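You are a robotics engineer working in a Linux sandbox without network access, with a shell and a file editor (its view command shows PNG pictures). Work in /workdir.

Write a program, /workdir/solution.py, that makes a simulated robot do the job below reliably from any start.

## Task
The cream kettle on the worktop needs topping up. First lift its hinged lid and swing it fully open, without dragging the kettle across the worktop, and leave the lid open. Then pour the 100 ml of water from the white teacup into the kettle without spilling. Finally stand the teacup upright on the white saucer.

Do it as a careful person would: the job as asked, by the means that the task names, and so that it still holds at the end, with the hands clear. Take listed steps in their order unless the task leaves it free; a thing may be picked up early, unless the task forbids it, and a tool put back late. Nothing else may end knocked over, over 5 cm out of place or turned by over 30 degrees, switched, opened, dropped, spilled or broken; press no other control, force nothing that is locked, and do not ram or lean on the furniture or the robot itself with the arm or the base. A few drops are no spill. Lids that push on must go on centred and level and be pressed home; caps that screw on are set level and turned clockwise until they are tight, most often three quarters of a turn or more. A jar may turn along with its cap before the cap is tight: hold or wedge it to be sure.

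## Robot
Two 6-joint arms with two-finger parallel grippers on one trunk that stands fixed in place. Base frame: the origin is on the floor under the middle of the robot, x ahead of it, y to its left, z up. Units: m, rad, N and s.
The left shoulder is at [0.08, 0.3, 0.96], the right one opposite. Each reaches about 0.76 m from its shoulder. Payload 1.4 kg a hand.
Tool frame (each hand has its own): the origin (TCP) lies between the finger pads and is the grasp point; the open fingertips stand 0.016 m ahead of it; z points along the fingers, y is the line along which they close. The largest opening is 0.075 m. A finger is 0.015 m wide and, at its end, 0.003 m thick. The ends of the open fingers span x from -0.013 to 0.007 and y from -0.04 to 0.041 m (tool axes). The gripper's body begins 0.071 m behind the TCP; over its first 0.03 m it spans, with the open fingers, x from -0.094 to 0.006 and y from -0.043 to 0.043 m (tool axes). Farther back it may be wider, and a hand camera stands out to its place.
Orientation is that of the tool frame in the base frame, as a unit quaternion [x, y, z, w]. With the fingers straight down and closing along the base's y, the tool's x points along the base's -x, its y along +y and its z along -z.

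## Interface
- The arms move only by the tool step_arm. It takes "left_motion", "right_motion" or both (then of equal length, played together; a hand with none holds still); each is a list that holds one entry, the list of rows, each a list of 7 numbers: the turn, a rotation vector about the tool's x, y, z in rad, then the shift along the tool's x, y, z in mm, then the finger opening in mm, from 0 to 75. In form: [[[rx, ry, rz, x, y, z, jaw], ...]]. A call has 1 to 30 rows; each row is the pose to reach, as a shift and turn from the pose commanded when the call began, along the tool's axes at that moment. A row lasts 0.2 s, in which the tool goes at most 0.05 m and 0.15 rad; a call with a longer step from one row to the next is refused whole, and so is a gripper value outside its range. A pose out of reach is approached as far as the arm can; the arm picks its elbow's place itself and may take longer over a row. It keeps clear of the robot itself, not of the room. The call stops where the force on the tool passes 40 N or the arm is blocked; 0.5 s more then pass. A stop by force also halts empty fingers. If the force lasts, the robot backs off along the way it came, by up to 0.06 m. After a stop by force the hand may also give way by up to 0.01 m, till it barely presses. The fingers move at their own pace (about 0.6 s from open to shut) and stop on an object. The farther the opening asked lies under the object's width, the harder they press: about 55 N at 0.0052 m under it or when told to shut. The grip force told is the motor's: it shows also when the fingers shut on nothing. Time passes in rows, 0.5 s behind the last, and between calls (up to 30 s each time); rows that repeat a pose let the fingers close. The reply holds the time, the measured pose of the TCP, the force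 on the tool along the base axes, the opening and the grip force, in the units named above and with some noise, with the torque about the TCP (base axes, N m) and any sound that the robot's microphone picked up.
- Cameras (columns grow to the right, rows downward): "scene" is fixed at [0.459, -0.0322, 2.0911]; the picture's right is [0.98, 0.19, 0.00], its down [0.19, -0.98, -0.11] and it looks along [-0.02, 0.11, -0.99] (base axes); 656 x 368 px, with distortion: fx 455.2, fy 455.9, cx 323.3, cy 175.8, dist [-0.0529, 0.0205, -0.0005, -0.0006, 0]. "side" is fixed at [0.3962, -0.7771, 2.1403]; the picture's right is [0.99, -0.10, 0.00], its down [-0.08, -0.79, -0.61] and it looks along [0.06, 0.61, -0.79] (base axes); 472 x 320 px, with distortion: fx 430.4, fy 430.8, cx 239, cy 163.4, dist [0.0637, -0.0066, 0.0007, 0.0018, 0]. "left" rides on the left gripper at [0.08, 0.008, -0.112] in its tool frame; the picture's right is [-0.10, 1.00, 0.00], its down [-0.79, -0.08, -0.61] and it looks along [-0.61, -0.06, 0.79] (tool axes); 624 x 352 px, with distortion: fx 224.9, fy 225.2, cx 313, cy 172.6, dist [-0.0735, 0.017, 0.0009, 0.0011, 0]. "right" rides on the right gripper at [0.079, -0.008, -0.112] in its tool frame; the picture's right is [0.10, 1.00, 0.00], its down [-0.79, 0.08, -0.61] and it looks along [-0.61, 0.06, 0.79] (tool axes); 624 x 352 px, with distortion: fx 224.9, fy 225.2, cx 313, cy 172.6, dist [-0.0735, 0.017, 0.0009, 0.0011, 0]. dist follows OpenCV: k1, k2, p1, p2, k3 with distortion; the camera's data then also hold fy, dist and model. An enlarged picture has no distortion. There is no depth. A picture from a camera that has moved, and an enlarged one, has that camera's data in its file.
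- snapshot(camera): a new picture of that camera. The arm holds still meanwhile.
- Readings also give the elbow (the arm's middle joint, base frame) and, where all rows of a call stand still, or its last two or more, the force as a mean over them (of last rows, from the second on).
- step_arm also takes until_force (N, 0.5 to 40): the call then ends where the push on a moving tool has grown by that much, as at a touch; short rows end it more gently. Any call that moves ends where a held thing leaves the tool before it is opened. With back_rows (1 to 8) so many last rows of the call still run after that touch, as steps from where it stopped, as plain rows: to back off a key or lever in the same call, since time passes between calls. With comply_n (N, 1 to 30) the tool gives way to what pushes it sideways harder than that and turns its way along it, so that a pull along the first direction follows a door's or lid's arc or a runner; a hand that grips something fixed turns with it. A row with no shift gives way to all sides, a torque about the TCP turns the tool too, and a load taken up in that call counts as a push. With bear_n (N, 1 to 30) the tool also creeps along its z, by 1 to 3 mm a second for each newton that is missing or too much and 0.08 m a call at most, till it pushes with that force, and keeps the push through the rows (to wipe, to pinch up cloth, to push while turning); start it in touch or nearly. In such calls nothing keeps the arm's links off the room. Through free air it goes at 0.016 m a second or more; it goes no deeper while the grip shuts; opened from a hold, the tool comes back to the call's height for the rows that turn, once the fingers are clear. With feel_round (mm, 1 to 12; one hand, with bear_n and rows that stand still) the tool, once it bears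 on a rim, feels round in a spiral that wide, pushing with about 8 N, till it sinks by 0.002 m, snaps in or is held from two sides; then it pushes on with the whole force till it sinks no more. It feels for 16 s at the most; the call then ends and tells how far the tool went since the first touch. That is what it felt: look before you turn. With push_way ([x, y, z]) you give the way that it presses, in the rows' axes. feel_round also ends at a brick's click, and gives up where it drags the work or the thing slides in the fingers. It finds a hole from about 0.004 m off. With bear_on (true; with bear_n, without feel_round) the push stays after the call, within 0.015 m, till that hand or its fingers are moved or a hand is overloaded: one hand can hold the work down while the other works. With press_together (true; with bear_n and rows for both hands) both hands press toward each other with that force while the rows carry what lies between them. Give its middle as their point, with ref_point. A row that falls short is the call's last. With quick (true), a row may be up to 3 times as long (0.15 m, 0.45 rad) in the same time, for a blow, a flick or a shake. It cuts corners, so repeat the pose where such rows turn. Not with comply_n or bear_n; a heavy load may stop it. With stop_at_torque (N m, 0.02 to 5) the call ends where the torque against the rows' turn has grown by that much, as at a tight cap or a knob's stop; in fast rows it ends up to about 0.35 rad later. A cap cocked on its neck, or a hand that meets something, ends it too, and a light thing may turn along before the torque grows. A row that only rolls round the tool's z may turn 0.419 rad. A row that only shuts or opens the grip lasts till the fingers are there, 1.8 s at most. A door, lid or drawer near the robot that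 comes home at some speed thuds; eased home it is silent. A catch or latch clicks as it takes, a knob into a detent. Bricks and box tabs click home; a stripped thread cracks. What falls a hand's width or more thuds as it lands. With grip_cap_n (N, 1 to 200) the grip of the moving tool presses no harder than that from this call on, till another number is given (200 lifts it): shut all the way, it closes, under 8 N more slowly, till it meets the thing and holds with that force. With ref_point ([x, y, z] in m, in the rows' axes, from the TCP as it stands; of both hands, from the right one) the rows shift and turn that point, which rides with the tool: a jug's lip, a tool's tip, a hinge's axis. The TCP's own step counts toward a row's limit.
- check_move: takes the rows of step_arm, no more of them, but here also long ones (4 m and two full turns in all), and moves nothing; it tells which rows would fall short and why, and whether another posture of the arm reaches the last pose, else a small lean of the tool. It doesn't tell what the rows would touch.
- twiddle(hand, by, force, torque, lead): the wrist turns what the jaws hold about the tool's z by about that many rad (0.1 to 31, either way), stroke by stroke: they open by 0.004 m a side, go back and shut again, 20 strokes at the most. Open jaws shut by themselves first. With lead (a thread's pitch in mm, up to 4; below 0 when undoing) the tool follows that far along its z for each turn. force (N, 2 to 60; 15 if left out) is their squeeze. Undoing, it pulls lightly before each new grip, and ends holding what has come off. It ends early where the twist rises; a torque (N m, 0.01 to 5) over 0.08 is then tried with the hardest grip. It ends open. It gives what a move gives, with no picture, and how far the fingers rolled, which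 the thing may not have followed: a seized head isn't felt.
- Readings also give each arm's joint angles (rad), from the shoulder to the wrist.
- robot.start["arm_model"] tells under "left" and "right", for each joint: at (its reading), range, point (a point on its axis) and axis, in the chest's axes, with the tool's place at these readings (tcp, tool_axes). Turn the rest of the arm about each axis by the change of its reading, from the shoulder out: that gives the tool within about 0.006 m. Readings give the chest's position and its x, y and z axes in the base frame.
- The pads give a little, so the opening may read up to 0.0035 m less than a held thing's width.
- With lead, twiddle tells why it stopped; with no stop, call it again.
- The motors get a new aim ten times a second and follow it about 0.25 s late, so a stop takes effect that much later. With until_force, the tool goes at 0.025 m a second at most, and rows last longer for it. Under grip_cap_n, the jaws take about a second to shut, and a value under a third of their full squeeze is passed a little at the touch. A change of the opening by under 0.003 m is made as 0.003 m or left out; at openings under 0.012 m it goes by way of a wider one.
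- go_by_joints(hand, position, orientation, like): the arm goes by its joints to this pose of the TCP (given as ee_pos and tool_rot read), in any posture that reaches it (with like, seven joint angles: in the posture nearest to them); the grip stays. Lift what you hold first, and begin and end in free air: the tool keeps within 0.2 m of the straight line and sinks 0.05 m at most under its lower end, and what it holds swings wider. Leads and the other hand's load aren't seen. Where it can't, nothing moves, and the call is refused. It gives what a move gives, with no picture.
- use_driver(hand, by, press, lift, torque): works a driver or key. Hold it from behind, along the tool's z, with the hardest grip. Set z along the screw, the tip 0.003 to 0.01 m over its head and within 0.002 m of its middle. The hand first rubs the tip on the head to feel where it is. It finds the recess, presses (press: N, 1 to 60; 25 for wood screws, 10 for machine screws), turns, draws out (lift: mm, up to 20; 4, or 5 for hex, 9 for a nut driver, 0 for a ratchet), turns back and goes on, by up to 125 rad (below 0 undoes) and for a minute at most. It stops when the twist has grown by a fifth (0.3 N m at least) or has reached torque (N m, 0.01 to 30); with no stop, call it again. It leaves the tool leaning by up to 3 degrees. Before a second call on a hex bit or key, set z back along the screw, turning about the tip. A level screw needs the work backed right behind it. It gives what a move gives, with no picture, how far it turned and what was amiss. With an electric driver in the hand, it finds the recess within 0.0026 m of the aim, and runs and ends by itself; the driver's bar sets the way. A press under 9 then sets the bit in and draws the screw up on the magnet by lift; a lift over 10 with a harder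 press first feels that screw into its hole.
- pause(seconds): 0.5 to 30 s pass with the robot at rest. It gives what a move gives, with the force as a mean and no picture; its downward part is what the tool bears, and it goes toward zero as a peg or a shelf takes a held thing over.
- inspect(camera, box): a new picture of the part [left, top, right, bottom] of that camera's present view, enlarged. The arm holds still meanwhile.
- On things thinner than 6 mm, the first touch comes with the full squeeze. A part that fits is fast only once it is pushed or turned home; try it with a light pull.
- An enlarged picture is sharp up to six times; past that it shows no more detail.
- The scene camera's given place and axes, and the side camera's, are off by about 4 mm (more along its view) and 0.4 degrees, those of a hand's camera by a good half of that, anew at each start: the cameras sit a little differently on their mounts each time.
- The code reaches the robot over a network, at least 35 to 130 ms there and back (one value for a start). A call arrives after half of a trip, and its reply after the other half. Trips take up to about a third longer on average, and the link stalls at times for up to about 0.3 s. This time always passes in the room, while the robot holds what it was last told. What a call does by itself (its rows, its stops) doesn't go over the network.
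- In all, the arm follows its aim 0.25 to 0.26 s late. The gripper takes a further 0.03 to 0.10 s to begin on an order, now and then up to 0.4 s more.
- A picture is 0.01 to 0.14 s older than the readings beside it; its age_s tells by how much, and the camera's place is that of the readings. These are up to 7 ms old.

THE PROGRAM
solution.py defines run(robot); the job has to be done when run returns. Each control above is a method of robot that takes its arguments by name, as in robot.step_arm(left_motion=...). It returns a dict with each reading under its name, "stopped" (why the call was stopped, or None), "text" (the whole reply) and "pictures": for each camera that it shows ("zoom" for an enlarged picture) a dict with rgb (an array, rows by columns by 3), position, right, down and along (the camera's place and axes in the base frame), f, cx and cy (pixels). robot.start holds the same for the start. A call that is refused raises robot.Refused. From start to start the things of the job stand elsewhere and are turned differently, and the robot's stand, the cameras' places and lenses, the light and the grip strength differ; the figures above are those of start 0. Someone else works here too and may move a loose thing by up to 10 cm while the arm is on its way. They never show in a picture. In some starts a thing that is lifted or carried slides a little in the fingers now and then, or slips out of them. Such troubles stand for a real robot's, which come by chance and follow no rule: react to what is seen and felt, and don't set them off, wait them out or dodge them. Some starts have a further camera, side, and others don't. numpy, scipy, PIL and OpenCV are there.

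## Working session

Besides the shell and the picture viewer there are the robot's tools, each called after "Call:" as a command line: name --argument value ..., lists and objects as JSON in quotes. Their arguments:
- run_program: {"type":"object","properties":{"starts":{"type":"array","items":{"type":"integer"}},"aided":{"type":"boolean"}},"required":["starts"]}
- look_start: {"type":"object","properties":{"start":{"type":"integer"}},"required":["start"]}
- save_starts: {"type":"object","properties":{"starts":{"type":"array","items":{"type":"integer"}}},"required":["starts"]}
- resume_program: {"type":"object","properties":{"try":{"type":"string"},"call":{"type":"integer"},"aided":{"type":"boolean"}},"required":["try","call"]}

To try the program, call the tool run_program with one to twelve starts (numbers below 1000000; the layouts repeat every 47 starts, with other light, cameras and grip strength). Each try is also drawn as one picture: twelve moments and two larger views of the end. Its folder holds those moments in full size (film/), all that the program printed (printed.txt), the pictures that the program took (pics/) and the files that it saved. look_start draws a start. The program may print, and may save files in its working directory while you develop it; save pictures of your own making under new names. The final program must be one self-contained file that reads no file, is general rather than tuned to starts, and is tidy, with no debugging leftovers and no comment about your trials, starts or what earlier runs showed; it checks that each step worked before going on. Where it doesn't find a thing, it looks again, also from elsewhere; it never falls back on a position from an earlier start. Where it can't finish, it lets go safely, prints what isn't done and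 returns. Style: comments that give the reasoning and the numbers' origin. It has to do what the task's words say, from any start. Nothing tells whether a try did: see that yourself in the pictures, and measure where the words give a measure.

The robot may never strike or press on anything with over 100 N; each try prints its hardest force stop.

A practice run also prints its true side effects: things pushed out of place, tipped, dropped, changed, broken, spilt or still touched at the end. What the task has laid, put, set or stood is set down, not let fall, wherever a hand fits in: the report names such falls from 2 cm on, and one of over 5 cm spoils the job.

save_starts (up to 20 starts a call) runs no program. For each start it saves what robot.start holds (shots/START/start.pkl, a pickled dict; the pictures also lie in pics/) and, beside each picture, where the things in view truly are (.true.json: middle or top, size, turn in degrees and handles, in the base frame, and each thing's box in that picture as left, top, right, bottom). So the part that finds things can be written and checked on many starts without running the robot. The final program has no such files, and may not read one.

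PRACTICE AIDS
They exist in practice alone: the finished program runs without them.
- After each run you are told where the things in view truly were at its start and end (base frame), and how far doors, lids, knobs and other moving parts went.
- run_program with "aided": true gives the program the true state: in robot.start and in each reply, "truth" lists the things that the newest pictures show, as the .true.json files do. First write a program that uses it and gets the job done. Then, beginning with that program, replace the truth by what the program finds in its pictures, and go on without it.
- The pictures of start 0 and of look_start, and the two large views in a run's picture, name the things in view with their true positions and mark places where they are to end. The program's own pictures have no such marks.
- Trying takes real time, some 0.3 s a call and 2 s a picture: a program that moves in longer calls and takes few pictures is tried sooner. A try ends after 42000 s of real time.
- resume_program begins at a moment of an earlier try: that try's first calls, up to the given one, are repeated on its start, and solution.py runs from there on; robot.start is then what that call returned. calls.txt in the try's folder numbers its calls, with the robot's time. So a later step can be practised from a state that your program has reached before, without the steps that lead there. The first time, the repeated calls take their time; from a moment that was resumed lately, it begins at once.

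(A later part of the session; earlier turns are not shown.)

```bash
cd /workdir && wc -l src/* && cat src/c_room.py src/d_l_lid_plans.py
```

```text
   183 src/a_geometry.py
   488 src/b_sight.py
   279 src/c_room.py
   186 src/d_l_lid_plans.py
   168 src/d_m_cup_plans.py
   125 src/e_rig.py
   204 src/f_scout.py
   380 src/g_job.py
  2013 total


# ---------------------------------------------------------------------------- clearances

def hand_balls(jaw):
    """The hand as balls (x, y, z, radius) in its tool frame; the fingers' balls come first."""
    fingers = []
    for z, back, thick in ((0.0145, -0.008, 0.003), (0.005, -0.019, 0.006), (-0.008, -0.032, 0.010),
                           (-0.026, -0.05, 0.015), (-0.043, -0.075, 0.021), (-0.055, -0.094, 0.025)):
        r = thick / 2
        for x in np.linspace(back + r, 0.006 - r, 3 if z > -0.03 else 4):
            fingers += [(x, s * (jaw / 2 + r), z, r) for s in (1, -1)]
    rail = [(x, y, -0.074, 0.014) for x in (-0.082, -0.044, -0.006) for y in (-0.032, 0.0, 0.032)]
    motors = [(-0.044, 0, z, 0.033) for z in (-0.1, -0.135, -0.166)] + [(-0.08, 0, -0.097, 0.018)]
    camera = [(0.087, 0, -0.12, 0.019)] + [(x, 0, -0.12, 0.009) for x in (0.0, 0.02, 0.04, 0.06)]
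    return np.array(fingers + rail + motors + camera)


def cup_balls():
    """The cup as balls (x, y, z, radius) in its own frame."""
    wall = turned([(r - 0.003, np.clip(z, 0.003, CUP_TOP - 0.003)) for r, z in CUP_PROFILE[::2] + CUP_PROFILE[-1:]], 14)
    return np.r_[np.c_[wall, np.full(len(wall), 0.003)], np.c_[CUP_HANDLE, np.full(len(CUP_HANDLE), 0.006)]]


CUP_BALLS = cup_balls()


def arm_balls(joints, axis):
    """Centres and radii of balls that cover the links, from what forward() gives."""
    mix = np.array([[0.5, 0.5, 0, 0], [0, 1, 0, 0], [0, 0.75, 0.25, 0], [0, 0.5, 0.5, 0], [0, 0.25, 0.75, 0],
                    [0, 0, 1, 0], [0, 0, 0, 1]])
    centres = mix @ joints
    centres[..., -1, :] += 0.05 * axis      # the last wrist motor stands out along its axis
    return centres, np.array([0.045, 0.06, 0.06, 0.052, 0.045, 0.046, 0.04])


def to_bars(points, corners):
    """Distance from points to a chain of straight bars."""
    distance = np.inf
    for a, b in zip(corners, corners[1:]):
        share = np.clip((points - a) @ (b - a) / ((b - a) @ (b - a)), 0, 1)
        distance = np.minimum(distance, np.linalg.norm(points - a - share[..., None] * (b - a), axis=-1))
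    return distance


def to_corner(a, b):
    """Distance to the region where both a and b are negative."""
    return np.hypot(np.maximum(a, 0), np.maximum(b, 0)) + np.minimum(np.maximum(a, b), 0)


def to_kettle(p):
    r, z = np.hypot(p[..., 0], p[..., 1]), p[..., 2]
    wall = np.interp(z, [0.03, KETTLE_TOP], [KETTLE_FOOT_R, KETTLE_TOP_R])
    spout = to_corner(to_bars(p, np.array([[-0.045, 0, 0.16], [-0.066, 0, 0.197]])) - 0.018, z - SPOUT_TIP[2])
    return np.minimum.reduce([to_corner(r - wall, z - KETTLE_TOP), spout,
                              to_bars(p, KETTLE_HANDLE[[0, 1, 3, 4, 6, 7]]) - KETTLE_HANDLE_R - 0.002,
                              to_bars(p, np.array([SWITCH * [0.6, 0.6, 1], SWITCH])) - 0.025])


def to_lid(p):
    r = np.hypot(p[..., 0], p[..., 1])
    top = np.interp(r, *np.array(LID_PROFILE[:0:-1]).T)
    return to_corner(np.maximum(r - LID_R, LID_FRONT - p[..., 0]), np.maximum(p[..., 2] - top, LID_UNDERSIDE - p[..., 2]))


def to_knob(p):
    p = p - KNOB
    return to_corner(np.hypot(p[..., 0], p[..., 1]) - KNOB_R, np.abs(p[..., 2] + 0.005) - KNOB_HALF - 0.005)


def to_cup(p):
    wall = np.interp(p[..., 2], *np.array(CUP_PROFILE).T[::-1])
    return to_corner(np.hypot(p[..., 0], p[..., 1]) - wall, np.maximum(p[..., 2] - CUP_TOP, -p[..., 2]))


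def to_cup_handle(p):
    return to_bars(p, CUP_HANDLE[[0, 1, 2, 3, 5]]) - CUP_HANDLE_HALF_WIDTH


def to_saucer(p):
    return to_corner(np.hypot(p[..., 0], p[..., 1]) - SAUCER_R, p[..., 2] - SAUCER_TOP)


def to_hand(p, jaw):
    """The same shape as hand_balls(), with the gap between the fingers counted as solid."""
    x, y, z = p[..., 0], np.abs(p[..., 1]), p[..., 2]
    side = np.maximum(np.maximum(x - 0.007, -0.096 - x), (1.237 * (z - 0.0145) - 0.008 - x) / 1.59)
    fingers = to_corner(np.maximum(side, np.maximum(z - 0.017, -0.088 - z)),
                        y - jaw / 2 - np.clip(0.003 + 0.317 * (0.0145 - z), 0.003, 0.026))
    rail = to_corner(np.abs(x + 0.044) - 0.052, to_corner(y - 0.046, np.abs(z + 0.074) - 0.014))
    return np.minimum.reduce([fingers, rail, to_bars(p, np.array([[-0.044, 0, -0.1], [-0.044, 0, -0.166]])) - 0.035,
                              to_bars(p, CAMERA_STALK) - 0.019])


def other(hand):
    return "left" if hand == "right" else "right"


# Where an idle arm is out of the way and out of the fixed cameras' view of the work.
PARK = {hand: solve(hand, frame(aim(0.9 * side, 0.8, 0), [0.25, 0.55 * side, 1.12]))[0] for hand, side in SIDE.items()}


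class Room:
    """What one arm has to keep clear of: the fittings, the things where they stand, and the other arm,
    which is parked unless its joint readings are given."""

    # The fittings were measured in the fixed cameras' pictures, from the worktop's front edge:
    # the wall cupboard's handles begin 0.25 m behind it at a height of 1.45 m, bottles stand from
    # 0.46 m behind it, the kettle's base (23 mm high) from 0.19 m behind it on the right, and the
    # coffee machine from 0.23 m behind it and well right of the saucer.

    def __init__(self, sight, hand, other_joints=None, other_jaw=JAW_OPEN):
        self.sight, self.hand, self.edge, self.lid = sight, hand, sight.edge, sight.lid
        tool, self.other_links, axis = sight.arm(other(hand), PARK[other(hand)] if other_joints is None else other_joints)
        self.into_other, self.other_jaw = inverse(tool), other_jaw
        self.other_motor = self.other_links[-1] + 0.05 * axis
        self.poses = {thing: sight.pose(thing) for thing in sight.base if thing != "cup" or not sight.holder}

    def distance(self, points, skip=(), lid=None):
        """Distance from points (..., n, 3) to the nearest obstacle not named in skip."""
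        x, y, z = np.moveaxis(points, -1, 0)
        found = [to_corner(self.edge + 0.24 - x, 1.445 - z), self.edge + 0.46 - x,
                 np.hypot(x, y) - 0.07, to_bars(points, self.other_links) - 0.055,
                 np.linalg.norm(points - self.other_motor, axis=-1) - 0.04,
                 to_hand(carry(self.into_other, points), self.other_jaw)]
        if "worktop" not in skip:
            found.append(to_corner(self.edge - 0.015 - x, z - WORKTOP))
        if "base" not in skip:
            found.append(to_corner(np.maximum(self.edge + 0.18 - x, y + 0.12), z - WORKTOP - 0.025))
        local = {thing: carry(inverse(pose), points) for thing, pose in self.poses.items()}
        if "kettle" in local:
            on_lid = carry(inverse(lid_swing(self.lid if lid is None else lid)), local["kettle"])
            found += [measure(p) for name, measure, p in (("kettle", to_kettle, local["kettle"]), ("lid", to_lid, on_lid),
                                                          ("knob", to_knob, on_lid)) if name not in skip]
        if "cup" in local:
            found += [measure(local["cup"]) for name, measure in (("cup", to_cup), ("cup handle", to_cup_handle))
                      if name not in skip]
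        if "saucer" in local:
            found.append(to_corner(self.edge + 0.22 - x, np.maximum(y - self.poses["saucer"][1, 3] + 0.19, z - 1.2)))
            if "saucer" not in skip:
                found.append(to_saucer(local["saucer"]))
        return np.minimum.reduce(found)

    def clearance(self, q, jaw, touching=(), cup=None, resting=(), lid=None):
        """Least clearance of the arm at joint readings q (..., 6). The fingers may be at the things
        named in touching. cup is a held cup's pose in the tool frame; it may be at those in resting."""
        tool, joints, axis = self.sight.arm(self.hand, q)
        balls = hand_balls(jaw)
        fingers = np.abs(balls[:, 1]) >= jaw / 2 + balls[:, 3] - 1e-9
        fingers &= balls[:, 2] > -0.05
        centres, radii = arm_balls(joints, axis)
        groups = [(carry(tool, balls[fingers, :3]), balls[fingers, 3], touching),
                  (np.concatenate([carry(tool, balls[~fingers, :3]), centres], -2), np.r_[balls[~fingers, 3], radii], ())]
        if cup is not None:
            groups.append((carry(tool @ cup, CUP_BALLS[:, :3]), CUP_BALLS[:, 3], resting))
        least = np.minimum.reduce([(self.distance(p, skip, lid) - r).min(-1) for p, r, skip in groups])
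        # The camera on its stalk can reach the arm's own links when the wrist is folded.
        lens = carry(tool, CAMERA_STALK[1:])
        return np.minimum(least, (np.linalg.norm(centres[..., :6, :] - lens, axis=-1) - radii[:6]).min(-1) - 0.01)


def between(a, b, count):
    """Poses on the straight way from a to b."""
    share = np.linspace(0, 1, count)[:, None]
    turn = to_vector(b[:3, :3] @ a[:3, :3].T)
    return frame(from_vector(share * turn) @ a[:3, :3], a[:3, 3] + share * (b[:3, 3] - a[:3, 3]))


def gap(a, b):
    """Distance and angle between poses."""
    cosine = ((a[..., :3, :3] * b[..., :3, :3]).sum((-1, -2)) - 1) / 2
    return np.linalg.norm(a[..., :3, 3] - b[..., :3, 3], axis=-1), np.arccos(np.clip(cosine, -1, 1))


def rate(room, poses, jaw, **how):
    """Joint readings for tool poses (..., 4, 4), the room to the arm's limits and the clearance."""
    q, space = room.sight.readings_for(room.hand, poses)
    clear = np.full(space.shape, -1.0)
    within = space > 0
    if within.any():
        clear[within] = room.clearance(q[within], jaw, **how)
    return q, space, clear


TRAVEL_GAP = 0.03       # sought on the way: about twice the worst error of tracking and calibration
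JOINT_ROOM = 0.04       # kept to the joints' ends, for corrections
JOINT_WEIGHTS = np.array([0.5, 0.5, 0.4, 0.22, 0.2, 0.12])     # m that the hand moves for 1 rad, roughly


def ease(room, poses, jaw, least=0.004, **how):
    """Worth of tool poses, up to 2: more than 0.4 rad and 18 mm to spare are of no further use.
    Postures like those that have failed are worth less, so that a new try goes another way."""
    q, space, clear = rate(room, poses, jaw, **how)
    worth = np.minimum(space, 0.4) / 0.4 + np.minimum(clear, 0.018) / 0.018
    for hand, failed in room.sight.failed_aims:
        worth = worth - 0.4 * (hand == room.hand) * (np.abs(q - failed).max(-1) < 0.2)
    return np.where((space > JOINT_ROOM) & (clear > least), worth, -np.inf)


def find_route(ends, stations, line, judge):
    """The cheapest joint path between two ends, through a roadmap of stations whose legs are tried
    only when needed. line gives count steps from one station to another; judge gives their joint
    readings, room to the limits and clearance."""
    _, end_space, end_clear = judge(ends)

    def tolls(nodes):
        q, space, clear = judge(nodes)
        toll = 1 + 30 * np.maximum(1 - clear / TRAVEL_GAP, 0) ** 2 + 30 * np.maximum(0.2 - space, 0)
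        allowed = (clear > min(0.01, end_clear.min() - 0.003)) & (space >= min(JOINT_ROOM, end_space.min() - 0.02))
        return q, np.where(allowed, toll, np.inf)

    def leg(a, b, length):
        path, toll = tolls(line(a, b, int(length / 0.012) + 3))
        steps = np.linalg.norm(np.diff(path, axis=0) * JOINT_WEIGHTS, axis=1)
        return path, steps.sum() * toll.mean() + 1e-6 if steps.max() < 0.06 else np.inf

    length = np.linalg.norm(np.diff(judge(ends)[0], axis=0) * JOINT_WEIGHTS)
    path, price = leg(*ends, length)
    if price < 1.3 * length + 0.02:
        return path
    nodes = np.concatenate([ends, stations[np.isfinite(tolls(stations)[1])][:600]])
    q, toll = tolls(nodes)
    lengths = cdist(q * JOINT_WEIGHTS, q * JOINT_WEIGHTS)
    prices = lengths * np.minimum(toll[:, None], toll) + 0.01
    linked = lengths.argsort(1).argsort(1) < np.where(np.arange(len(q)) < 2, 50, 14)[:, None]
    linked[0, 1] = True
    legs, found = {}, None
    for _ in range(250):
        total, before = dijkstra(np.where(linked | linked.T, prices, np.inf), indices=1, return_predecessors=True)
        if not np.isfinite(total[0]):
            break
        chain = [0]
        while chain[-1] != 1:
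            chain.append(before[chain[-1]])
        untried = [pair for pair in zip(chain, chain[1:]) if pair not in legs]
        for a, b in untried:
            path, prices[a, b] = leg(nodes[a], nodes[b], lengths[a, b])
            legs[a, b], legs[b, a], prices[b, a] = path, path[::-1], prices[a, b]
        if not untried:
            found = np.concatenate([legs[pair] for pair in zip(chain, chain[1:])])
            if linked[np.ix_(chain, chain)].all():
                break
            linked[np.ix_(chain, chain)] = True     # look for short cuts
    return found


def scatter(count):
    """Shares of the way and scales for random stations, which lie closer at the ends, where it is tight."""
    random = np.random.default_rng(1)
    share = np.clip(random.uniform(-0.35, 1.35, (count, 1)), 0, 1)
    scale = np.where((share == 0) | (share == 1), random.uniform(0.2, 1.0, (count, 1)), 1.0)
    return share, scale * random.normal(0, 1, (count, 6))


def free_route(room, start, goal, jaw):
    """Joint path of an empty hand."""
    def judge(q):
        space = np.minimum(q - JOINT_LOW, JOINT_HIGH - q).min(-1)
        return q, np.minimum(space, q[:, 2] - FOREARM_BEND - LEAST_ELBOW), room.clearance(q, jaw)

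    share, noise = scatter(1200)
    stations = start + share * (goal - start) + noise * [0.25, 0.35, 0.3, 0.3, 0.25, 0.25]
    return find_route(np.array([start, goal]), stations, np.linspace, judge)


def cup_route(room, held, start, goal):
    """Joint path that carries the cup between two poses and tilts it no more than they do."""
    def judge(cups):
        return rate(room, cups @ inverse(held), PINCH, cup=held)

    # The stations' headings follow the joints, since the shorter way round may be past the wrist's end.
    share, noise = scatter(2400)
    q = judge(np.array([start, goal]))[0]
    swept = forward(room.hand, q[0] + share * (q[1] - q[0]))[0] @ held
    yaws = np.arctan2(swept[:, 1, 0] - swept[:, 0, 1], swept[:, 0, 0] + swept[:, 1, 1]) + 0.35 * noise[:, 3]
    ups = unit(Z + np.maximum(1 - 2 * share, 0) * (start[:3, 2] - Z) + np.maximum(2 * share - 1, 0) * (goal[:3, 2] - Z))
    places = start[:3, 3] + share * (goal[:3, 3] - start[:3, 3]) + noise[:, :3] * [0.09, 0.09, 0.06]
    stations = frame(from_vector(np.cross(Z, ups)) @ rot(Z, yaws), places)
    return find_route(np.array([start, goal]), stations, between, judge)


# ---------------------------------------------------------------------------- choosing how to open the lid
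# The lid has a catch that takes more than the kettle weighs, so one hand holds the kettle down while
# the other frees the lid. From there it swings easily, in a grip chosen anew, and it stays up only at
# its stop. Where the knob leaves the arm's reach on the way, the other hand pushes on from underneath.

KNOB_JAW, HANDLE_JAW = 0.045, 0.046         # 11 mm to spare on each side
KNOB_IN_HAND = np.array([-0.002, 0.0, 0.005])   # well on the pads, with the fingertips 2 mm or more over the lid
FINGERTIP = np.array([0.003, 0.0, 0.014])
SPOUT_TOP = np.array([-0.065, 0.0, 0.1955])     # where FINGERTIP is when it bears on the middle of the spout
SWING = np.r_[deg([9, 17, 23, 30, 40, 50, 60, 71]), LID_OPEN]
STAND_OFF = 0.055


def backed(poses, distance):
    return poses @ shift([0, 0, -distance])


def raised(poses, height):
    return shift(height * Z) @ poses


def on_knob(grip, angle):
    """Tool pose in the kettle's frame. A grip is an azimuth, the fingers' tilt to the shut lid, and
    the rate at which that tilt changes as the lid swings, the knob pivoting between the pads."""
    azimuth, tilt, pivot = np.moveaxis(np.asarray(grip), -1, 0)
    return lid_swing(angle) @ frame(aim(azimuth, tilt + pivot * angle, 0.0), KNOB) @ shift(-KNOB_IN_HAND)


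def knob_ease(room, grips, angle):
    """Worth of having the hand in these grips with the lid at this angle."""
    poses, balls = on_knob(grips, angle), hand_balls(2 * KNOB_R)
    worth = ease(room, room.poses["kettle"] @ poses, KNOB_JAW, touching=("knob", "lid"), lid=angle)
    over_lid = (to_lid(carry(inverse(lid_swing(angle)) @ poses, balls[:, :3])) - balls[:, 3]).min(-1)
    return np.where(over_lid > 0.001, worth, -np.inf)


def knob_grips(room, pivots):
    """All grips with these pivots that the hand can come to, and their worth so far."""
    grips = np.stack(grid(deg(np.arange(0, 360, 7.5)), deg([52, 62, 72, 80, 87, 93, 98]), pivots), -1)
    worth = ease(room, room.poses["kettle"] @ backed(on_knob(grips, 0.0), STAND_OFF), KNOB_JAW, lid=0.0)
    grips, worth = grips[np.isfinite(worth)], worth[np.isfinite(worth)]
    return grips, np.minimum(worth, knob_ease(room, grips, 0.0))


def steepness(grips):
    """The price of steep fingers, which hold less of the knob's rim, and of those that point upward,
    which reach up to 28 mm farther but skim the lid."""
    return 0.6 * np.maximum(deg(72) - grips[:, 1], 0) + 1.2 * np.maximum(grips[:, 1] - deg(87), 0)


# How to hold the kettle down: its name, the opening on the way, the point of contact in the tool
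# frame, and in the kettle's frame the force for each newton of pull on the knob and a point on its
# line. That line meets the foot well ahead of its middle, so that the kettle stands flat before the
# catch gives and after. At the handle this takes a torque, which the pads pass on.
Hold = namedtuple("Hold", "name jaw point force through")
ON_SPOUT = Hold("spout", 0.0, FINGERTIP, np.array([0.19, 0.0, -1.1]), SPOUT_TOP)
ON_HANDLE = Hold("handle", HANDLE_JAW, -0.003 * X, -0.85 * Z, -0.05 * X)


def holding_poses():
    """For each hold, tool poses in the kettle's frame, the poses from which they are reached, their worth."""
    azimuth, tilt, roll = grid(deg(np.arange(0, 360, 7.5)), deg([45, 55, 65, 75, 83, 92, 102]), deg([0, -35, 35, -70, 70]))
    # Fingers that point upward reach farthest; they end short of the middle and lie on the spout's rim.
    upward = np.maximum(tilt - deg(83), 0)[:, None] / deg(19)
    spots = SPOUT_TOP + upward * (0.006 * Z - 0.008 * heading(azimuth))
    spout = frame(aim(azimuth, tilt, roll), spots) @ shift(-ON_SPOUT.point)
    yield ON_SPOUT, spout, raised(backed(spout, 0.02), 0.025), 1.0 - 0.2 * np.abs(roll) - 1.5 * upward[:, 0]
    # The pads lie flat on the handle's upper bar, as near to the kettle as they can.
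    azimuth, tilt, side, x = grid(deg(np.arange(90, 271, 7.5)), deg([35, 45, 55, 65, 75, 85, 97]), [1, -1], [0.088, 0.096, 0.104])
    fingers = aim(azimuth, tilt, 0.0)[..., 2]
    closing = side[:, None] * unit(np.cross(X, fingers))
    bar = np.c_[x, 0 * x, np.interp(x, *KETTLE_HANDLE[:3, ::2].T)]
    handle = frame(np.stack([np.cross(closing, fingers), closing, fingers], -1), bar) @ shift(-ON_HANDLE.point)
    yield ON_HANDLE, handle, backed(handle, STAND_OFF), 25 * (0.088 - x) - 1.5 * np.maximum(tilt - deg(75), 0)


def plan_unlatching(sight):
    """The best pair: the hand and grip for the knob, the other hand's hold, its pose and where that begins."""
    kettle, best, plan = sight.pose("kettle"), -np.inf, None
    for hand in SIDE:
        room, holds = Room(sight, other(hand)), []
        for hold, poses, starts, worth in holding_poses():
            worth = worth + np.minimum(ease(room, kettle @ starts, hold.jaw, lid=0.0),
                                       ease(room, kettle @ poses, hold.jaw, lid=deg(6), touching=("kettle",) * (hold is ON_SPOUT)))
            keep = np.argsort(-worth)[:min(np.isfinite(worth).sum(), 150)]
            holds += [(hold, poses[keep], starts[keep], worth[keep])] * (len(keep) > 0)
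        room = Room(sight, hand)
        grips, worth = knob_grips(room, [0.0])
        # Only fingers that come along the hinge can twist the knob, which helps before the catch gives
        # and keeps the lid from flying up after.
        worth = np.minimum(worth, knob_ease(room, grips, deg(9))) - steepness(grips) - 2.5 * np.cos(grips[:, 0]) ** 2
        for i in np.argsort(-worth):
            if worth[i] + 3.0 <= best:
                break
            poses = on_knob(grips[i], 0.0)
            stops = sight.readings_for(hand, kettle @ np.array([backed(poses, STAND_OFF), poses, on_knob(grips[i], deg(12))]))[0]
            for hold, poses, starts, alone in holds:
                both = np.min([ease(Room(sight, other(hand), q, KNOB_JAW), kettle @ poses, hold.jaw, lid=0.0,
                                    touching=("kettle",)) for q in stops], 0) + alone + worth[i] - 2.0
                if both.max() > best:
                    best, k = both.max(), both.argmax()
                    plan = (hand, grips[i], hold, poses[k], starts[k])
    return plan


def under_lid(push, angle):
    """Poses in the kettle's frame at which shut fingers just bear the lid from below. A push is the
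    tool's azimuth, tilt and roll, and how far from the hinge and to the side it ends on the lid."""
    azimuth, tilt, roll, last, side = np.moveaxis(np.asarray(push), -1, 0)
    radius = 0.085 + (last - 0.085) * np.clip(angle / LID_OPEN, 0, 1)
    lid, balls = lid_swing(angle), hand_balls(0.0)
    spot = lid @ shift(np.stack([HINGE[0] - radius, side, LID_UNDERSIDE + 0 * side], -1))
    poses = frame(aim(azimuth, tilt, roll), spot[..., :3, 3]) @ shift(-FINGERTIP)
    p = carry(inverse(lid) @ poses, balls[:, :3])
    beneath = np.maximum(np.hypot(p[..., 0], p[..., 1]) - LID_R, LID_FRONT - p[..., 0]) < balls[:, 3]
    depth = np.where(beneath, p[..., 2] + balls[:, 3] - LID_UNDERSIDE, 0.0).max(-1)
    return shift(-depth[..., None] * lid[:3, 2]) @ poses


def rated_pushes(room, start, end):
    """The pushes that can take the lid over at the angle start and on to end, best first, with their worth."""
    kettle = room.poses["kettle"]
    pushes = np.stack(grid(deg(np.arange(-82.5, 83, 7.5)), deg([65, 80, 92, 104]), deg([0, -45, 45, -80, 80]),
                           [0.08, 0.055, 0.035], [0.0, -0.025, 0.025]), -1)
    alone = Room(room.sight, room.hand)
    stages = [(alone, angle, 0.0) for angle in np.linspace(end, start, 4)]
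    worth = np.full(len(pushes), np.inf)
    for where, angle, back in stages + [(room, start - deg(3), 0.0), (room, start - deg(3), STAND_OFF)]:
        poses = under_lid(pushes, angle)
        here = ease(where, kettle @ backed(poses, back), 0.0, touching=("lid", "knob"), lid=angle)
        # The fingertip, and not an edge farther back, should do the pushing.
        tips = carry(inverse(lid_swing(angle)) @ poses, FINGERTIP[None])[:, 0]
        worth = np.minimum(worth, here - 20 * np.maximum(LID_UNDERSIDE - tips[:, 2] - 0.006, 0))
        pushes, worth = pushes[np.isfinite(worth)], worth[np.isfinite(worth)]
        if not len(pushes):
            return []
    worth += 6 * (pushes[:, 3] - 0.08) - 4 * np.abs(pushes[:, 4])
    return [(worth[i], pushes[i]) for i in np.argsort(-worth)]


def plan_pushes(room, start, relay):
    """The worth of the best way for the room's hand to go on from the angle start, and its pushes with
    the angles at which they end. In a relay it only props the lid, till the other hand is under it too."""
    if not relay:
        return next(((worth, [(push, LID_OPEN)]) for worth, push in rated_pushes(room, start, LID_OPEN)), (-np.inf, []))
    end, ways = start + deg(8), []
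    # The best prop for each side of the lid is tried.
    for worth, prop in {prop[4]: (worth, prop) for worth, prop in rated_pushes(room, start, end)[::-1]}.values():
        q = room.sight.readings_for(room.hand, room.poses["kettle"] @ under_lid(prop, end))[0]
        value, rest = plan_pushes(Room(room.sight, other(room.hand), q, 0.0), end, False)
        ways.append((min(worth, value), [(prop, end)] + rest))
    return max(ways, key=lambda way: way[0], default=(-np.inf, []))


def plan_swing(sight):
    """The best hand and grip to swing the freed lid, how far they get, and the pushes for the rest."""
    kettle, options = sight.pose("kettle"), []
    for hand in SIDE:
        room = Room(sight, hand)
        grips, worth = knob_grips(room, np.r_[np.arange(-1.2, 0.1, 0.15), 0.15, 0.35, 0.6])
        for angle in SWING:
            grips, worth = grips[np.isfinite(worth)], worth[np.isfinite(worth)]
            worth = np.minimum(worth, knob_ease(room, grips, angle))
            # Going all the way is worth most; a pivoting grip is less sure.
            total = worth + (2.5 if angle == LID_OPEN else 2.5 * min(angle, 0.7)) - steepness(grips)
            total -= 0.5 * np.abs(grips[:, 2]) * angle
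            for azimuth in np.unique(grips[np.isfinite(total), 0]) if angle > deg(15) else ():
                i = np.argmax(np.where(grips[:, 0] == azimuth, total, -np.inf))
                options.append((total[i], hand, grips[i], angle))

    best, plan = -np.inf, None
    for relay in (False, True):
        for worth, hand, grip, reach in sorted(options, key=lambda option: -option[0])[:8 if relay else 30]:
            if worth <= best:
                break
            pushes = []
            if reach < LID_OPEN:
                q = sight.readings_for(hand, kettle @ on_knob(grip, reach))[0]
                value, pushes = plan_pushes(Room(sight, other(hand), q, KNOB_JAW), reach, relay)
                worth += (value - 2.0) / 2
            if worth > best:
                best, plan = worth, (hand, grip, reach, pushes)
        if plan:
            return plan
```

```bash
cd /workdir && cat src/g_job.py
```

```text
# ---------------------------------------------------------------------------- the job

PULLS = 6.0 * 1.15 ** np.arange(8)      # on the knob; in small steps, since what is left over flings the lid
TWIST = 0.6             # N m; about what the pads hold
LIGHT_SQUEEZE = 8       # lets the knob pivot between the pads with 1 N on the kettle, which slides at 2.5 N
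LID_DOWN = deg(1.5)     # between latched and lying on the catch, at 3 degrees
RESTING = 4.0           # on the kettle between pulls
CUP_WEIGHT = 1.8        # between empty and full, by how far the arm sags


def strength(lead, extra=0.0):
    """The most force of which lead is the lead for each newton, on top of an extra lead. The robot ends
    a call where a joint trails by 0.5 rad, or where the force with the joints' friction reads 40 N."""
    return min(np.min((0.47 - np.sign(lead) * extra) / np.maximum(np.abs(lead), 1e-6)), 28.0)


class Job(Scout):

    def __init__(self, robot):
        super().__init__(robot)
        self.grip = self.taken_from = None      # how and where the held cup was picked up
        self.unlatched = self.fit_to_pour = self.poured = False
        self.effort = 1.0                       # how many times PULLS the catch is tried with
        self.pours = (None, None)               # a pose of the kettle, and each grip's cost of pouring there

    # ---- the lid

    def lid_is_open(self):
        """Whether enlarged pictures show the lid standing at its stop; the estimate follows the answer."""
        self.find("kettle")
        self.sight.loosen("kettle", six(0.002, 0, 0, 0.03))
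        pictures, shares = list(self.close_ups("kettle")), []
        for angle in (LID_DOWN, LID_OPEN):
            self.sight.reset("lid", deg(1.5), angle)
            found = np.reshape([self.sight.fit(picture, ["kettle"]).support["lid"] for picture in pictures], (-1, 2))
            shares.append(found[:, 0] @ found[:, 1] / max(found[:, 1].sum(), LEAST_OUTLINE))
        # The open kettle's dark mouth passes for half of a shut lid.
        is_open = shares[1] > max(0.6 * shares[0], 0.2)
        self.sight.reset("lid", deg(1.5), LID_OPEN if is_open else LID_DOWN)
        return is_open

    def hold_kettle(self, hand, hold, pose, start):
        """Take hold of the kettle's handle, or bear on its spout."""
        if hold is ON_HANDLE:
            self.reach(hand, "kettle", start, pose, hold.jaw)
            self.set_jaw(hand, 0.0)
            if abs(self.width(hand) - 2 * KETTLE_HANDLE_R) > 0.007:
                raise Setback("the fingers missed the kettle's handle")
        else:
            self.reach(hand, "kettle", start, raised(pose, 0.004), hold.jaw)
        self.way_out[hand] = self.way_out[hand][:2] + (RESTING * Z,)
        self.lean(hand, -RESTING * Z)
        if (self.tool(hand) @ np.r_[hold.point, 1])[2] < WORKTOP + (pose @ np.r_[hold.point, 1])[2] - 0.01:
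            raise Setback("the fingers slid off the kettle's " + hold.name)

    def take_knob(self, hand, grip, squeeze):
        pose = on_knob(grip, self.sight.lid)
        self.reach(hand, "kettle", raised(backed(pose, STAND_OFF), 0.008), pose, KNOB_JAW)
        self.set_jaw(hand, 0.0, squeeze)
        self.check_knob(hand)

    def check_knob(self, hand):
        if abs(self.width(hand) - 2 * KNOB_R) > 0.007:
            raise Setback("the knob isn't in the fingers")

    def unlatch(self):
        plan = plan_unlatching(self.sight)
        if not plan:
            raise Setback("the arms can't both get to the kettle where it stands")
        hand, grip, hold, pose, start = plan
        self.hold_kettle(other(hand), hold, pose, start)
        self.take_knob(hand, grip, FULL_SQUEEZE)
        self.unlatched = True       # the swing finds out if it isn't so
        self.work_catch(hand, grip, hold)
        self.clear_hands()

    def work_catch(self, hand, grip, hold):
        """Pull and twist the knob ever harder, and press with the other hand meanwhile, until the knob
        stays up. The soft arm stores the pull like a spring, so each is brief and taken back at once."""
        holder, kettle, shut = other(hand), self.sight.pose("kettle"), self.tool(hand)
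        # The pads pass on a twist only across the line along which they close.
        axis = kettle[:3, :3] @ heading(grip[0])
        pull, twist = self.lead(hand, Z, KNOB_IN_HAND), self.lead(hand, torque=TWIST * np.sin(grip[0]) * axis)
        through = carry(inverse(self.tool(holder)) @ kettle, hold.through[None])[0]
        press, rest = self.lead(holder, kettle[:3, :3] @ hold.force, through), self.joints(holder)
        resting, last, limit = rest + self.lead(holder, -RESTING * Z), self.joints(hand), shut[2, 3] + 0.005
        # The kettle's own weight holds it down against some 5 N of the pull.
        for force in np.minimum(self.effort * PULLS, min(strength(pull, twist), strength(press) + 5.0)):
            # The twist is renewed as far as the knob has slipped round, but not so far that it slips out.
            slip = np.clip(to_vector(self.tool(hand)[:3, :3] @ shut[:3, :3].T) @ axis, -deg(10), deg(10))
            base = self.readings(hand, frame(rot(axis, slip) @ shut[:3, :3], shut[:3, 3]))
            taut, hard = base + twist + 3.0 * pull, base + twist + force * pull
            down = rest + np.clip(force, 8.0, strength(press)) * press
            # The arm takes three rows to build up the whole force.
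            self.play({hand: [last, taut] + 4 * [hard] + [taut, taut], holder: [resting] + 6 * [down] + [resting]})
            last = taut
            self.check_knob(hand)
            # While the catch holds, the pads give by 3 mm at first and 2 mm a pull at most; the freed
            # knob jumps by 5 mm or more.
            if self.tool(hand)[2, 3] > limit:
                break
            limit = min(self.tool(hand)[2, 3] + 0.0035, shut[2, 3] + 0.008)
        else:
            # By now the twist is spent, so harder pulls need a new grip.
            self.effort = min(2.0 * self.effort, 3.0)
        self.play({hand: np.linspace(last, base + pull, 4), holder: 4 * [resting]})

    def swing(self, hand, poses, start, end, tries=5):
        """Take the lid from the angle start to end with the tool poses that poses(angle) gives in the
        kettle's frame. A few newtons against its stop would drag the kettle, so the last of the way is
        measured by the hand's camera. From 3 degrees short of its stop it goes home by itself."""
        angles, aim_at = deg(np.arange(0, 95, 0.5)), min(end, LID_OPEN - deg(8))
        places = np.array([poses(angle)[:3, 3] for angle in angles])
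        for _ in range(tries):
            kettle = self.sight.pose("kettle")
            path = self.readings(hand, kettle @ np.array([poses(angle) for angle in np.linspace(start, aim_at, 16)]))
            self.follow(hand, path[1:], 0.03, 0.35, start=path[0])
            self.sight.reset("lid", deg(3), angles[np.linalg.norm(carry(kettle, places) - self.tool(hand)[:3, 3], axis=1).argmin()])
            self.sight.loosen("kettle", six(0.001, 0, 0, 0.01))
            self.accept(self.snapshot(hand), "kettle")
            if self.sight.lid > end - deg(2):
                break
            start, aim_at = aim_at, aim_at + min(end - self.sight.lid, deg(10))

    def push_lid(self, hand, push, end):
        """Take the lid over from the other hand and push it on to the angle end."""
        start = self.sight.lid - deg(3)
        self.reach(hand, "kettle", backed(under_lid(push, start), STAND_OFF), under_lid(push, start), 0.0)
        self.park(other(hand))
        self.swing(hand, lambda angle: under_lid(push, angle), start, end)
        away = -0.045 * self.sight.pose("kettle")[:3, 0] if end == LID_OPEN else -STAND_OFF * self.tool(hand)[:3, 2]
        self.way_out[hand] = (0.0, away + (0.01 if end == LID_OPEN else -0.003) * Z, None)

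    def open_lid(self):
        if self.lid_is_open():
            return
        if not self.unlatched:
            self.unlatch()
            self.sight.reset("lid", deg(1.5), LID_DOWN)
            self.find("kettle")
        plan = plan_swing(self.sight)
        if not plan:
            raise Setback("no arm can swing the lid where the kettle stands")
        hand, grip, reach, pushes = plan
        self.take_knob(hand, grip, LIGHT_SQUEEZE)
        # A first short way pulls with up to 6 N if the catch still holds, less than the kettle weighs.
        self.swing(hand, lambda angle: on_knob(grip, angle), self.sight.lid, deg(17), tries=2)
        self.check_knob(hand)
        if self.sight.lid < deg(9):
            self.unlatched = False
            raise Setback("the lid's catch still holds")
        self.swing(hand, lambda angle: on_knob(grip, angle), self.sight.lid, reach)
        self.check_knob(hand)
        lid = self.sight.pose("kettle") @ lid_swing(self.sight.lid)
        self.way_out[hand] = (KNOB_JAW, 0.008 * lid[:3, 2] - STAND_OFF * self.tool(hand)[:3, 2], None)
        for push, end in pushes:
            hand = other(hand)
            self.push_lid(hand, push, end)
        self.clear_hands()
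        if not self.lid_is_open():
            raise Setback("the lid didn't stay open")

    # ---- handling the cup

    def holds_cup(self):
        hand = self.sight.holder
        return hand is not None and self.width(hand) > self.grip.width[0]

    def cup(self):
        return self.sight.frames({hand: self.joints(hand) for hand in SIDE})["cup"]

    def watch_held(self, target=None, needed=False):
        """Measure how the cup sits in the fingers, where it may slide, and where the target is."""
        hand = self.sight.holder
        if not self.holds_cup():
            raise Setback("the cup slipped out of the fingers")
        # The load bends the wrist by up to 2 degrees more than its readings tell.
        self.sight.loosen((hand, "play"), deg([0.1, 0.2, 0.3, 0.8, 0.3, 0.3]))
        self.sight.loosen("cup", six(0.001, 0.001, 0.02, 0.02))
        picture = self.snapshot(hand)
        best = self.sight.fit(picture, ["cup"])
        for slide in (0.003, 0.008):
            # Between the pads it can only pivot and slide; that is believed where it fits clearly better.
            axes, place = self.sight.pose("cup")[:3, :3], self.sight.pose("cup")[:3, 3]
            self.sight.loosen("cup", slide * np.array([np.r_[X @ axes, 0, 0, 0], np.r_[Z @ axes, 0, 0, 0],
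                                                       50 * np.r_[np.cross(Y, place) @ axes, Y @ axes]]))
            tried = self.sight.fit(picture, ["cup"])
            best = tried if tried.support["cup"][0] > best.support["cup"][0] + 0.06 else best
        if best.support["cup"][0] >= 0.3:
            self.sight.mean, self.sight.cov = best.mean, best.cov
        elif best.support["cup"][1] >= LEAST_OUTLINE:
            raise Setback("the cup isn't seen in the fingers")
        if target:
            self.sight.loosen(target, six(0.0015, 0, 0, 0.02))
            # The cup hides much from the hand's camera, so the fixed cameras have the first word.
            fixed = self.confirm(target) if needed else None
            own = fixed is not False and self.accept(picture, target, self.sight.base)
            if fixed is False or (needed and not fixed and not own):
                raise Setback("the %s isn't where it was" % target)

    def take_cup(self, plan):
        if not plan.picks:
            raise Setback("no arm can take the cup where it stands")
        _, hand, kind, place, self.fit_to_pour = plan.picks[0]
        self.grip, turn = CUP_GRIPS[kind], frame(rot(Z, TURNS[place]))
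        self.reach(hand, "cup", turn @ self.grip.start, turn @ self.grip.tool, self.grip.jaw)
        self.taken_from = self.sight.pose("cup")
        self.set_jaw(hand, 0.0)
        if not self.grip.width[0] < self.width(hand) < self.grip.width[1]:
            raise Setback("the fingers missed the cup")
        self.sight.put("cup", inverse(self.tool(hand)) @ self.taken_from, six(0.002, 0.002, 0.03, 0.05), hand)
        self.lean(hand, CUP_WEIGHT * Z, self.sight.pose("cup")[:3, 3])
        for height in (0.02, LIFT):
            self.settle(hand, raised(self.taken_from, height) @ inverse(self.sight.pose("cup")), within=0.005, tries=2)
            self.watch_held()
        self.way_out[hand] = None

    def put_cup(self, plan):
        """Stand the held cup at the plan's best place."""
        hand = self.sight.holder
        stands = plan.set_downs(hand, self.grip, self.sight.pose("cup"), self.cup())
        if not len(stands):
            raise Setback("the %s arm has nowhere to put the cup" % hand)
        on_saucer = np.allclose(stands[0][:3, 3], well(self.sight), atol=0.005)
        target = "saucer" if on_saucer else None

        def tool_at(height):
            stand = frame(stands[0][:3, :3], well(self.sight)) if on_saucer else stands[0]
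            return raised(stand, height) @ inverse(self.sight.pose("cup"))

        self.travel(hand, lambda: tool_at(LIFT), lambda needed: self.watch_held(target, needed))
        self.settle(hand, tool_at(0.018), within=0.003)
        self.watch_held(target)
        self.settle(hand, tool_at(0.005), within=0.002)
        self.lower_and_release(hand, tool_at(0.0)[2, 3])

    def lower_and_release(self, hand, height):
        """Hand the weight over in small steps until the cup sinks no more. The force reading is too
        rough to feel it; in free air a step sinks the hand by 3 mm or more, once friction is overcome."""
        heights = [self.tool(hand)[2, 3]]
        while len(heights) < 4 or (len(heights) < 14 and heights[-4] - heights[-1] > 0.003):
            self.lean(hand, -CUP_WEIGHT / 3 * Z, self.sight.pose("cup")[:3, 3])
            heights.append(self.tool(hand)[2, 3])
        if heights[-1] > height + 0.013:
            self.glide(hand, raised(self.tool(hand), LIFT))
            raise Setback("the cup met something on its way down")
        cup = self.cup()
        away = self.tool(hand)[:3, :3] @ (inverse(self.grip.tool) @ self.grip.start)[:3, 3]
        self.way_out[hand] = (self.grip.jaw, away + 0.005 * Z, None)
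        foot = np.r_[cup[:2, 3], WORKTOP + WELL_FLOOR * (np.linalg.norm((cup[:3, 3] - well(self.sight))[:2]) < WELL_R)]
        self.sight.put("cup", frame(rot(Z, np.arctan2(cup[1, 0], cup[0, 0])), foot), six(0.004, 0, 0, 0.06))
        self.park(hand)

    # ---- pouring and serving

    def pour_costs(self):
        kettle = self.sight.pose("kettle")
        if self.pours[0] is None or np.dot(gap(kettle, self.pours[0]), [1, 0.1]) > 0.012:
            costs = {}
            for hand in SIDE:
                room = Room(self.sight, hand)
                room.poses.pop("cup", None)
                costs.update({(hand, k): plan_pour(room, inverse(grip.tool))[0] for k, grip in enumerate(POURING_GRIPS)})
            self.pours = (kettle, costs)
        return self.pours[1]

    def plan_pour(self, hand):
        ways = plan_pour(self.room(hand), self.sight.pose("cup"))[1]
        if ways is None:
            self.fit_to_pour = False
            raise Setback("the arm can't pour with the cup held like this")
        return ways

    def tip_cup(self):
        hand = self.sight.holder
        ways = self.plan_pour(hand)

        def tool_at(way):
            return pouring(self.sight.pose("kettle"), way) @ inverse(self.sight.pose("cup"))

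        self.travel(hand, lambda: tool_at(ways[0]), lambda needed: self.watch_held("kettle", needed))
        self.watch_held("kettle", True)
        self.settle(hand, tool_at(ways[0]), within=0.004)
        path = self.readings(hand, tool_at(np.concatenate([np.linspace(a, b, 6)[1:] for a, b in zip(ways, ways[1:])])))
        upright = self.joints(hand)
        # In one brisk sweep: a thin, slow stream clings to the cup and runs off its foot.
        self.follow(hand, path, speed=0.15, spin=0.6)
        self.watch_held()
        self.settle(hand, tool_at(ways[-1]), within=0.01, tries=2)
        self.note(self.robot.pause(seconds=2.0))
        self.poured = self.cup()[2, 2] < np.cos(deg(86))
        self.follow(hand, np.r_[path[-2::-1], [upright]], speed=0.1, spin=0.5)
        if not self.poured:
            raise Setback("the cup didn't tip far enough")

    def pour(self):
        for _ in range(5):
            if self.poured:
                return
            self.find("kettle")
            if not self.sight.holder:
                self.find("saucer")
                self.find("cup", full=True)
            plan = CupPlan(self.sight, self.taken_from if self.sight.holder else self.cup(), self.pour_costs())
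            if not self.sight.holder:
                self.take_cup(plan)
            if self.fit_to_pour:
                self.tip_cup()
            else:
                self.put_cup(plan)
        raise Setback("the cup didn't get into a grip to pour from")

    def serve(self):
        for _ in range(5):
            self.find("saucer")
            if not self.sight.holder:
                self.find("cup")
                # The saucer's well leaves the cup's foot 10 mm of play.
                if np.linalg.norm((self.cup()[:3, 3] - well(self.sight))[:2]) < 0.012:
                    return
            plan = CupPlan(self.sight, self.taken_from if self.sight.holder else self.cup())
            if not self.sight.holder:
                self.take_cup(plan)
            self.put_cup(plan)
        raise Setback("the cup didn't get onto the saucer")

    # ---- after a setback

    def clear_hands(self):
        """Free and park each hand that doesn't hold the cup."""
        hand = self.sight.holder
        if hand and not self.holds_cup():
            cup = self.cup()
            self.sight.put("cup", standing(*cup[:2, 3], np.arctan2(cup[1, 0], cup[0, 0])), six(0.01, 0, 0, 0.2))
            self.way_out[hand] = self.way_out[hand] or (self.grip.jaw, 0.02 * Z, None)
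        # The hand on the knob goes first, while the other still steadies the kettle.
        free = sorted((hand for hand in SIDE if hand != self.sight.holder), key=lambda h: -self.tool(h)[2, 3])
        for hand in free:
            self.leave(hand)
        for hand in free if self.sight.edge else ():
            self.park(hand)

    def recover(self):
        self.sight.failed_aims += [self.last_aim] * bool(self.last_aim)
        self.last_aim = None
        self.clear_hands()

    def give_up(self):
        if self.holds_cup():
            self.put_cup(CupPlan(self.sight, self.taken_from))
        self.clear_hands()


def attempt(robot, action):
    """Whether an action went through."""
    try:
        action()
        return True
    except (Setback, robot.Refused) as trouble:
        print("Setback:", trouble)
        return False


def run(robot):
    job = Job(robot)
    steps = [("finding the things", job.survey), ("opening the lid", job.open_lid),
             ("pouring the water", job.pour), ("standing the cup on the saucer", job.serve),
             ("leaving the lid open", job.open_lid)]
    for index, (_, step) in enumerate(steps):
        for _ in range(6):
            if attempt(robot, step):
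                break
            attempt(robot, job.recover)
        else:
            any(attempt(robot, job.give_up) for _ in range(3))
            print("Not done:", ", ".join(name for name, _ in steps[index:]))
            return
    print("Done: the lid is open, the water is in the kettle and the cup stands on the saucer.")
```

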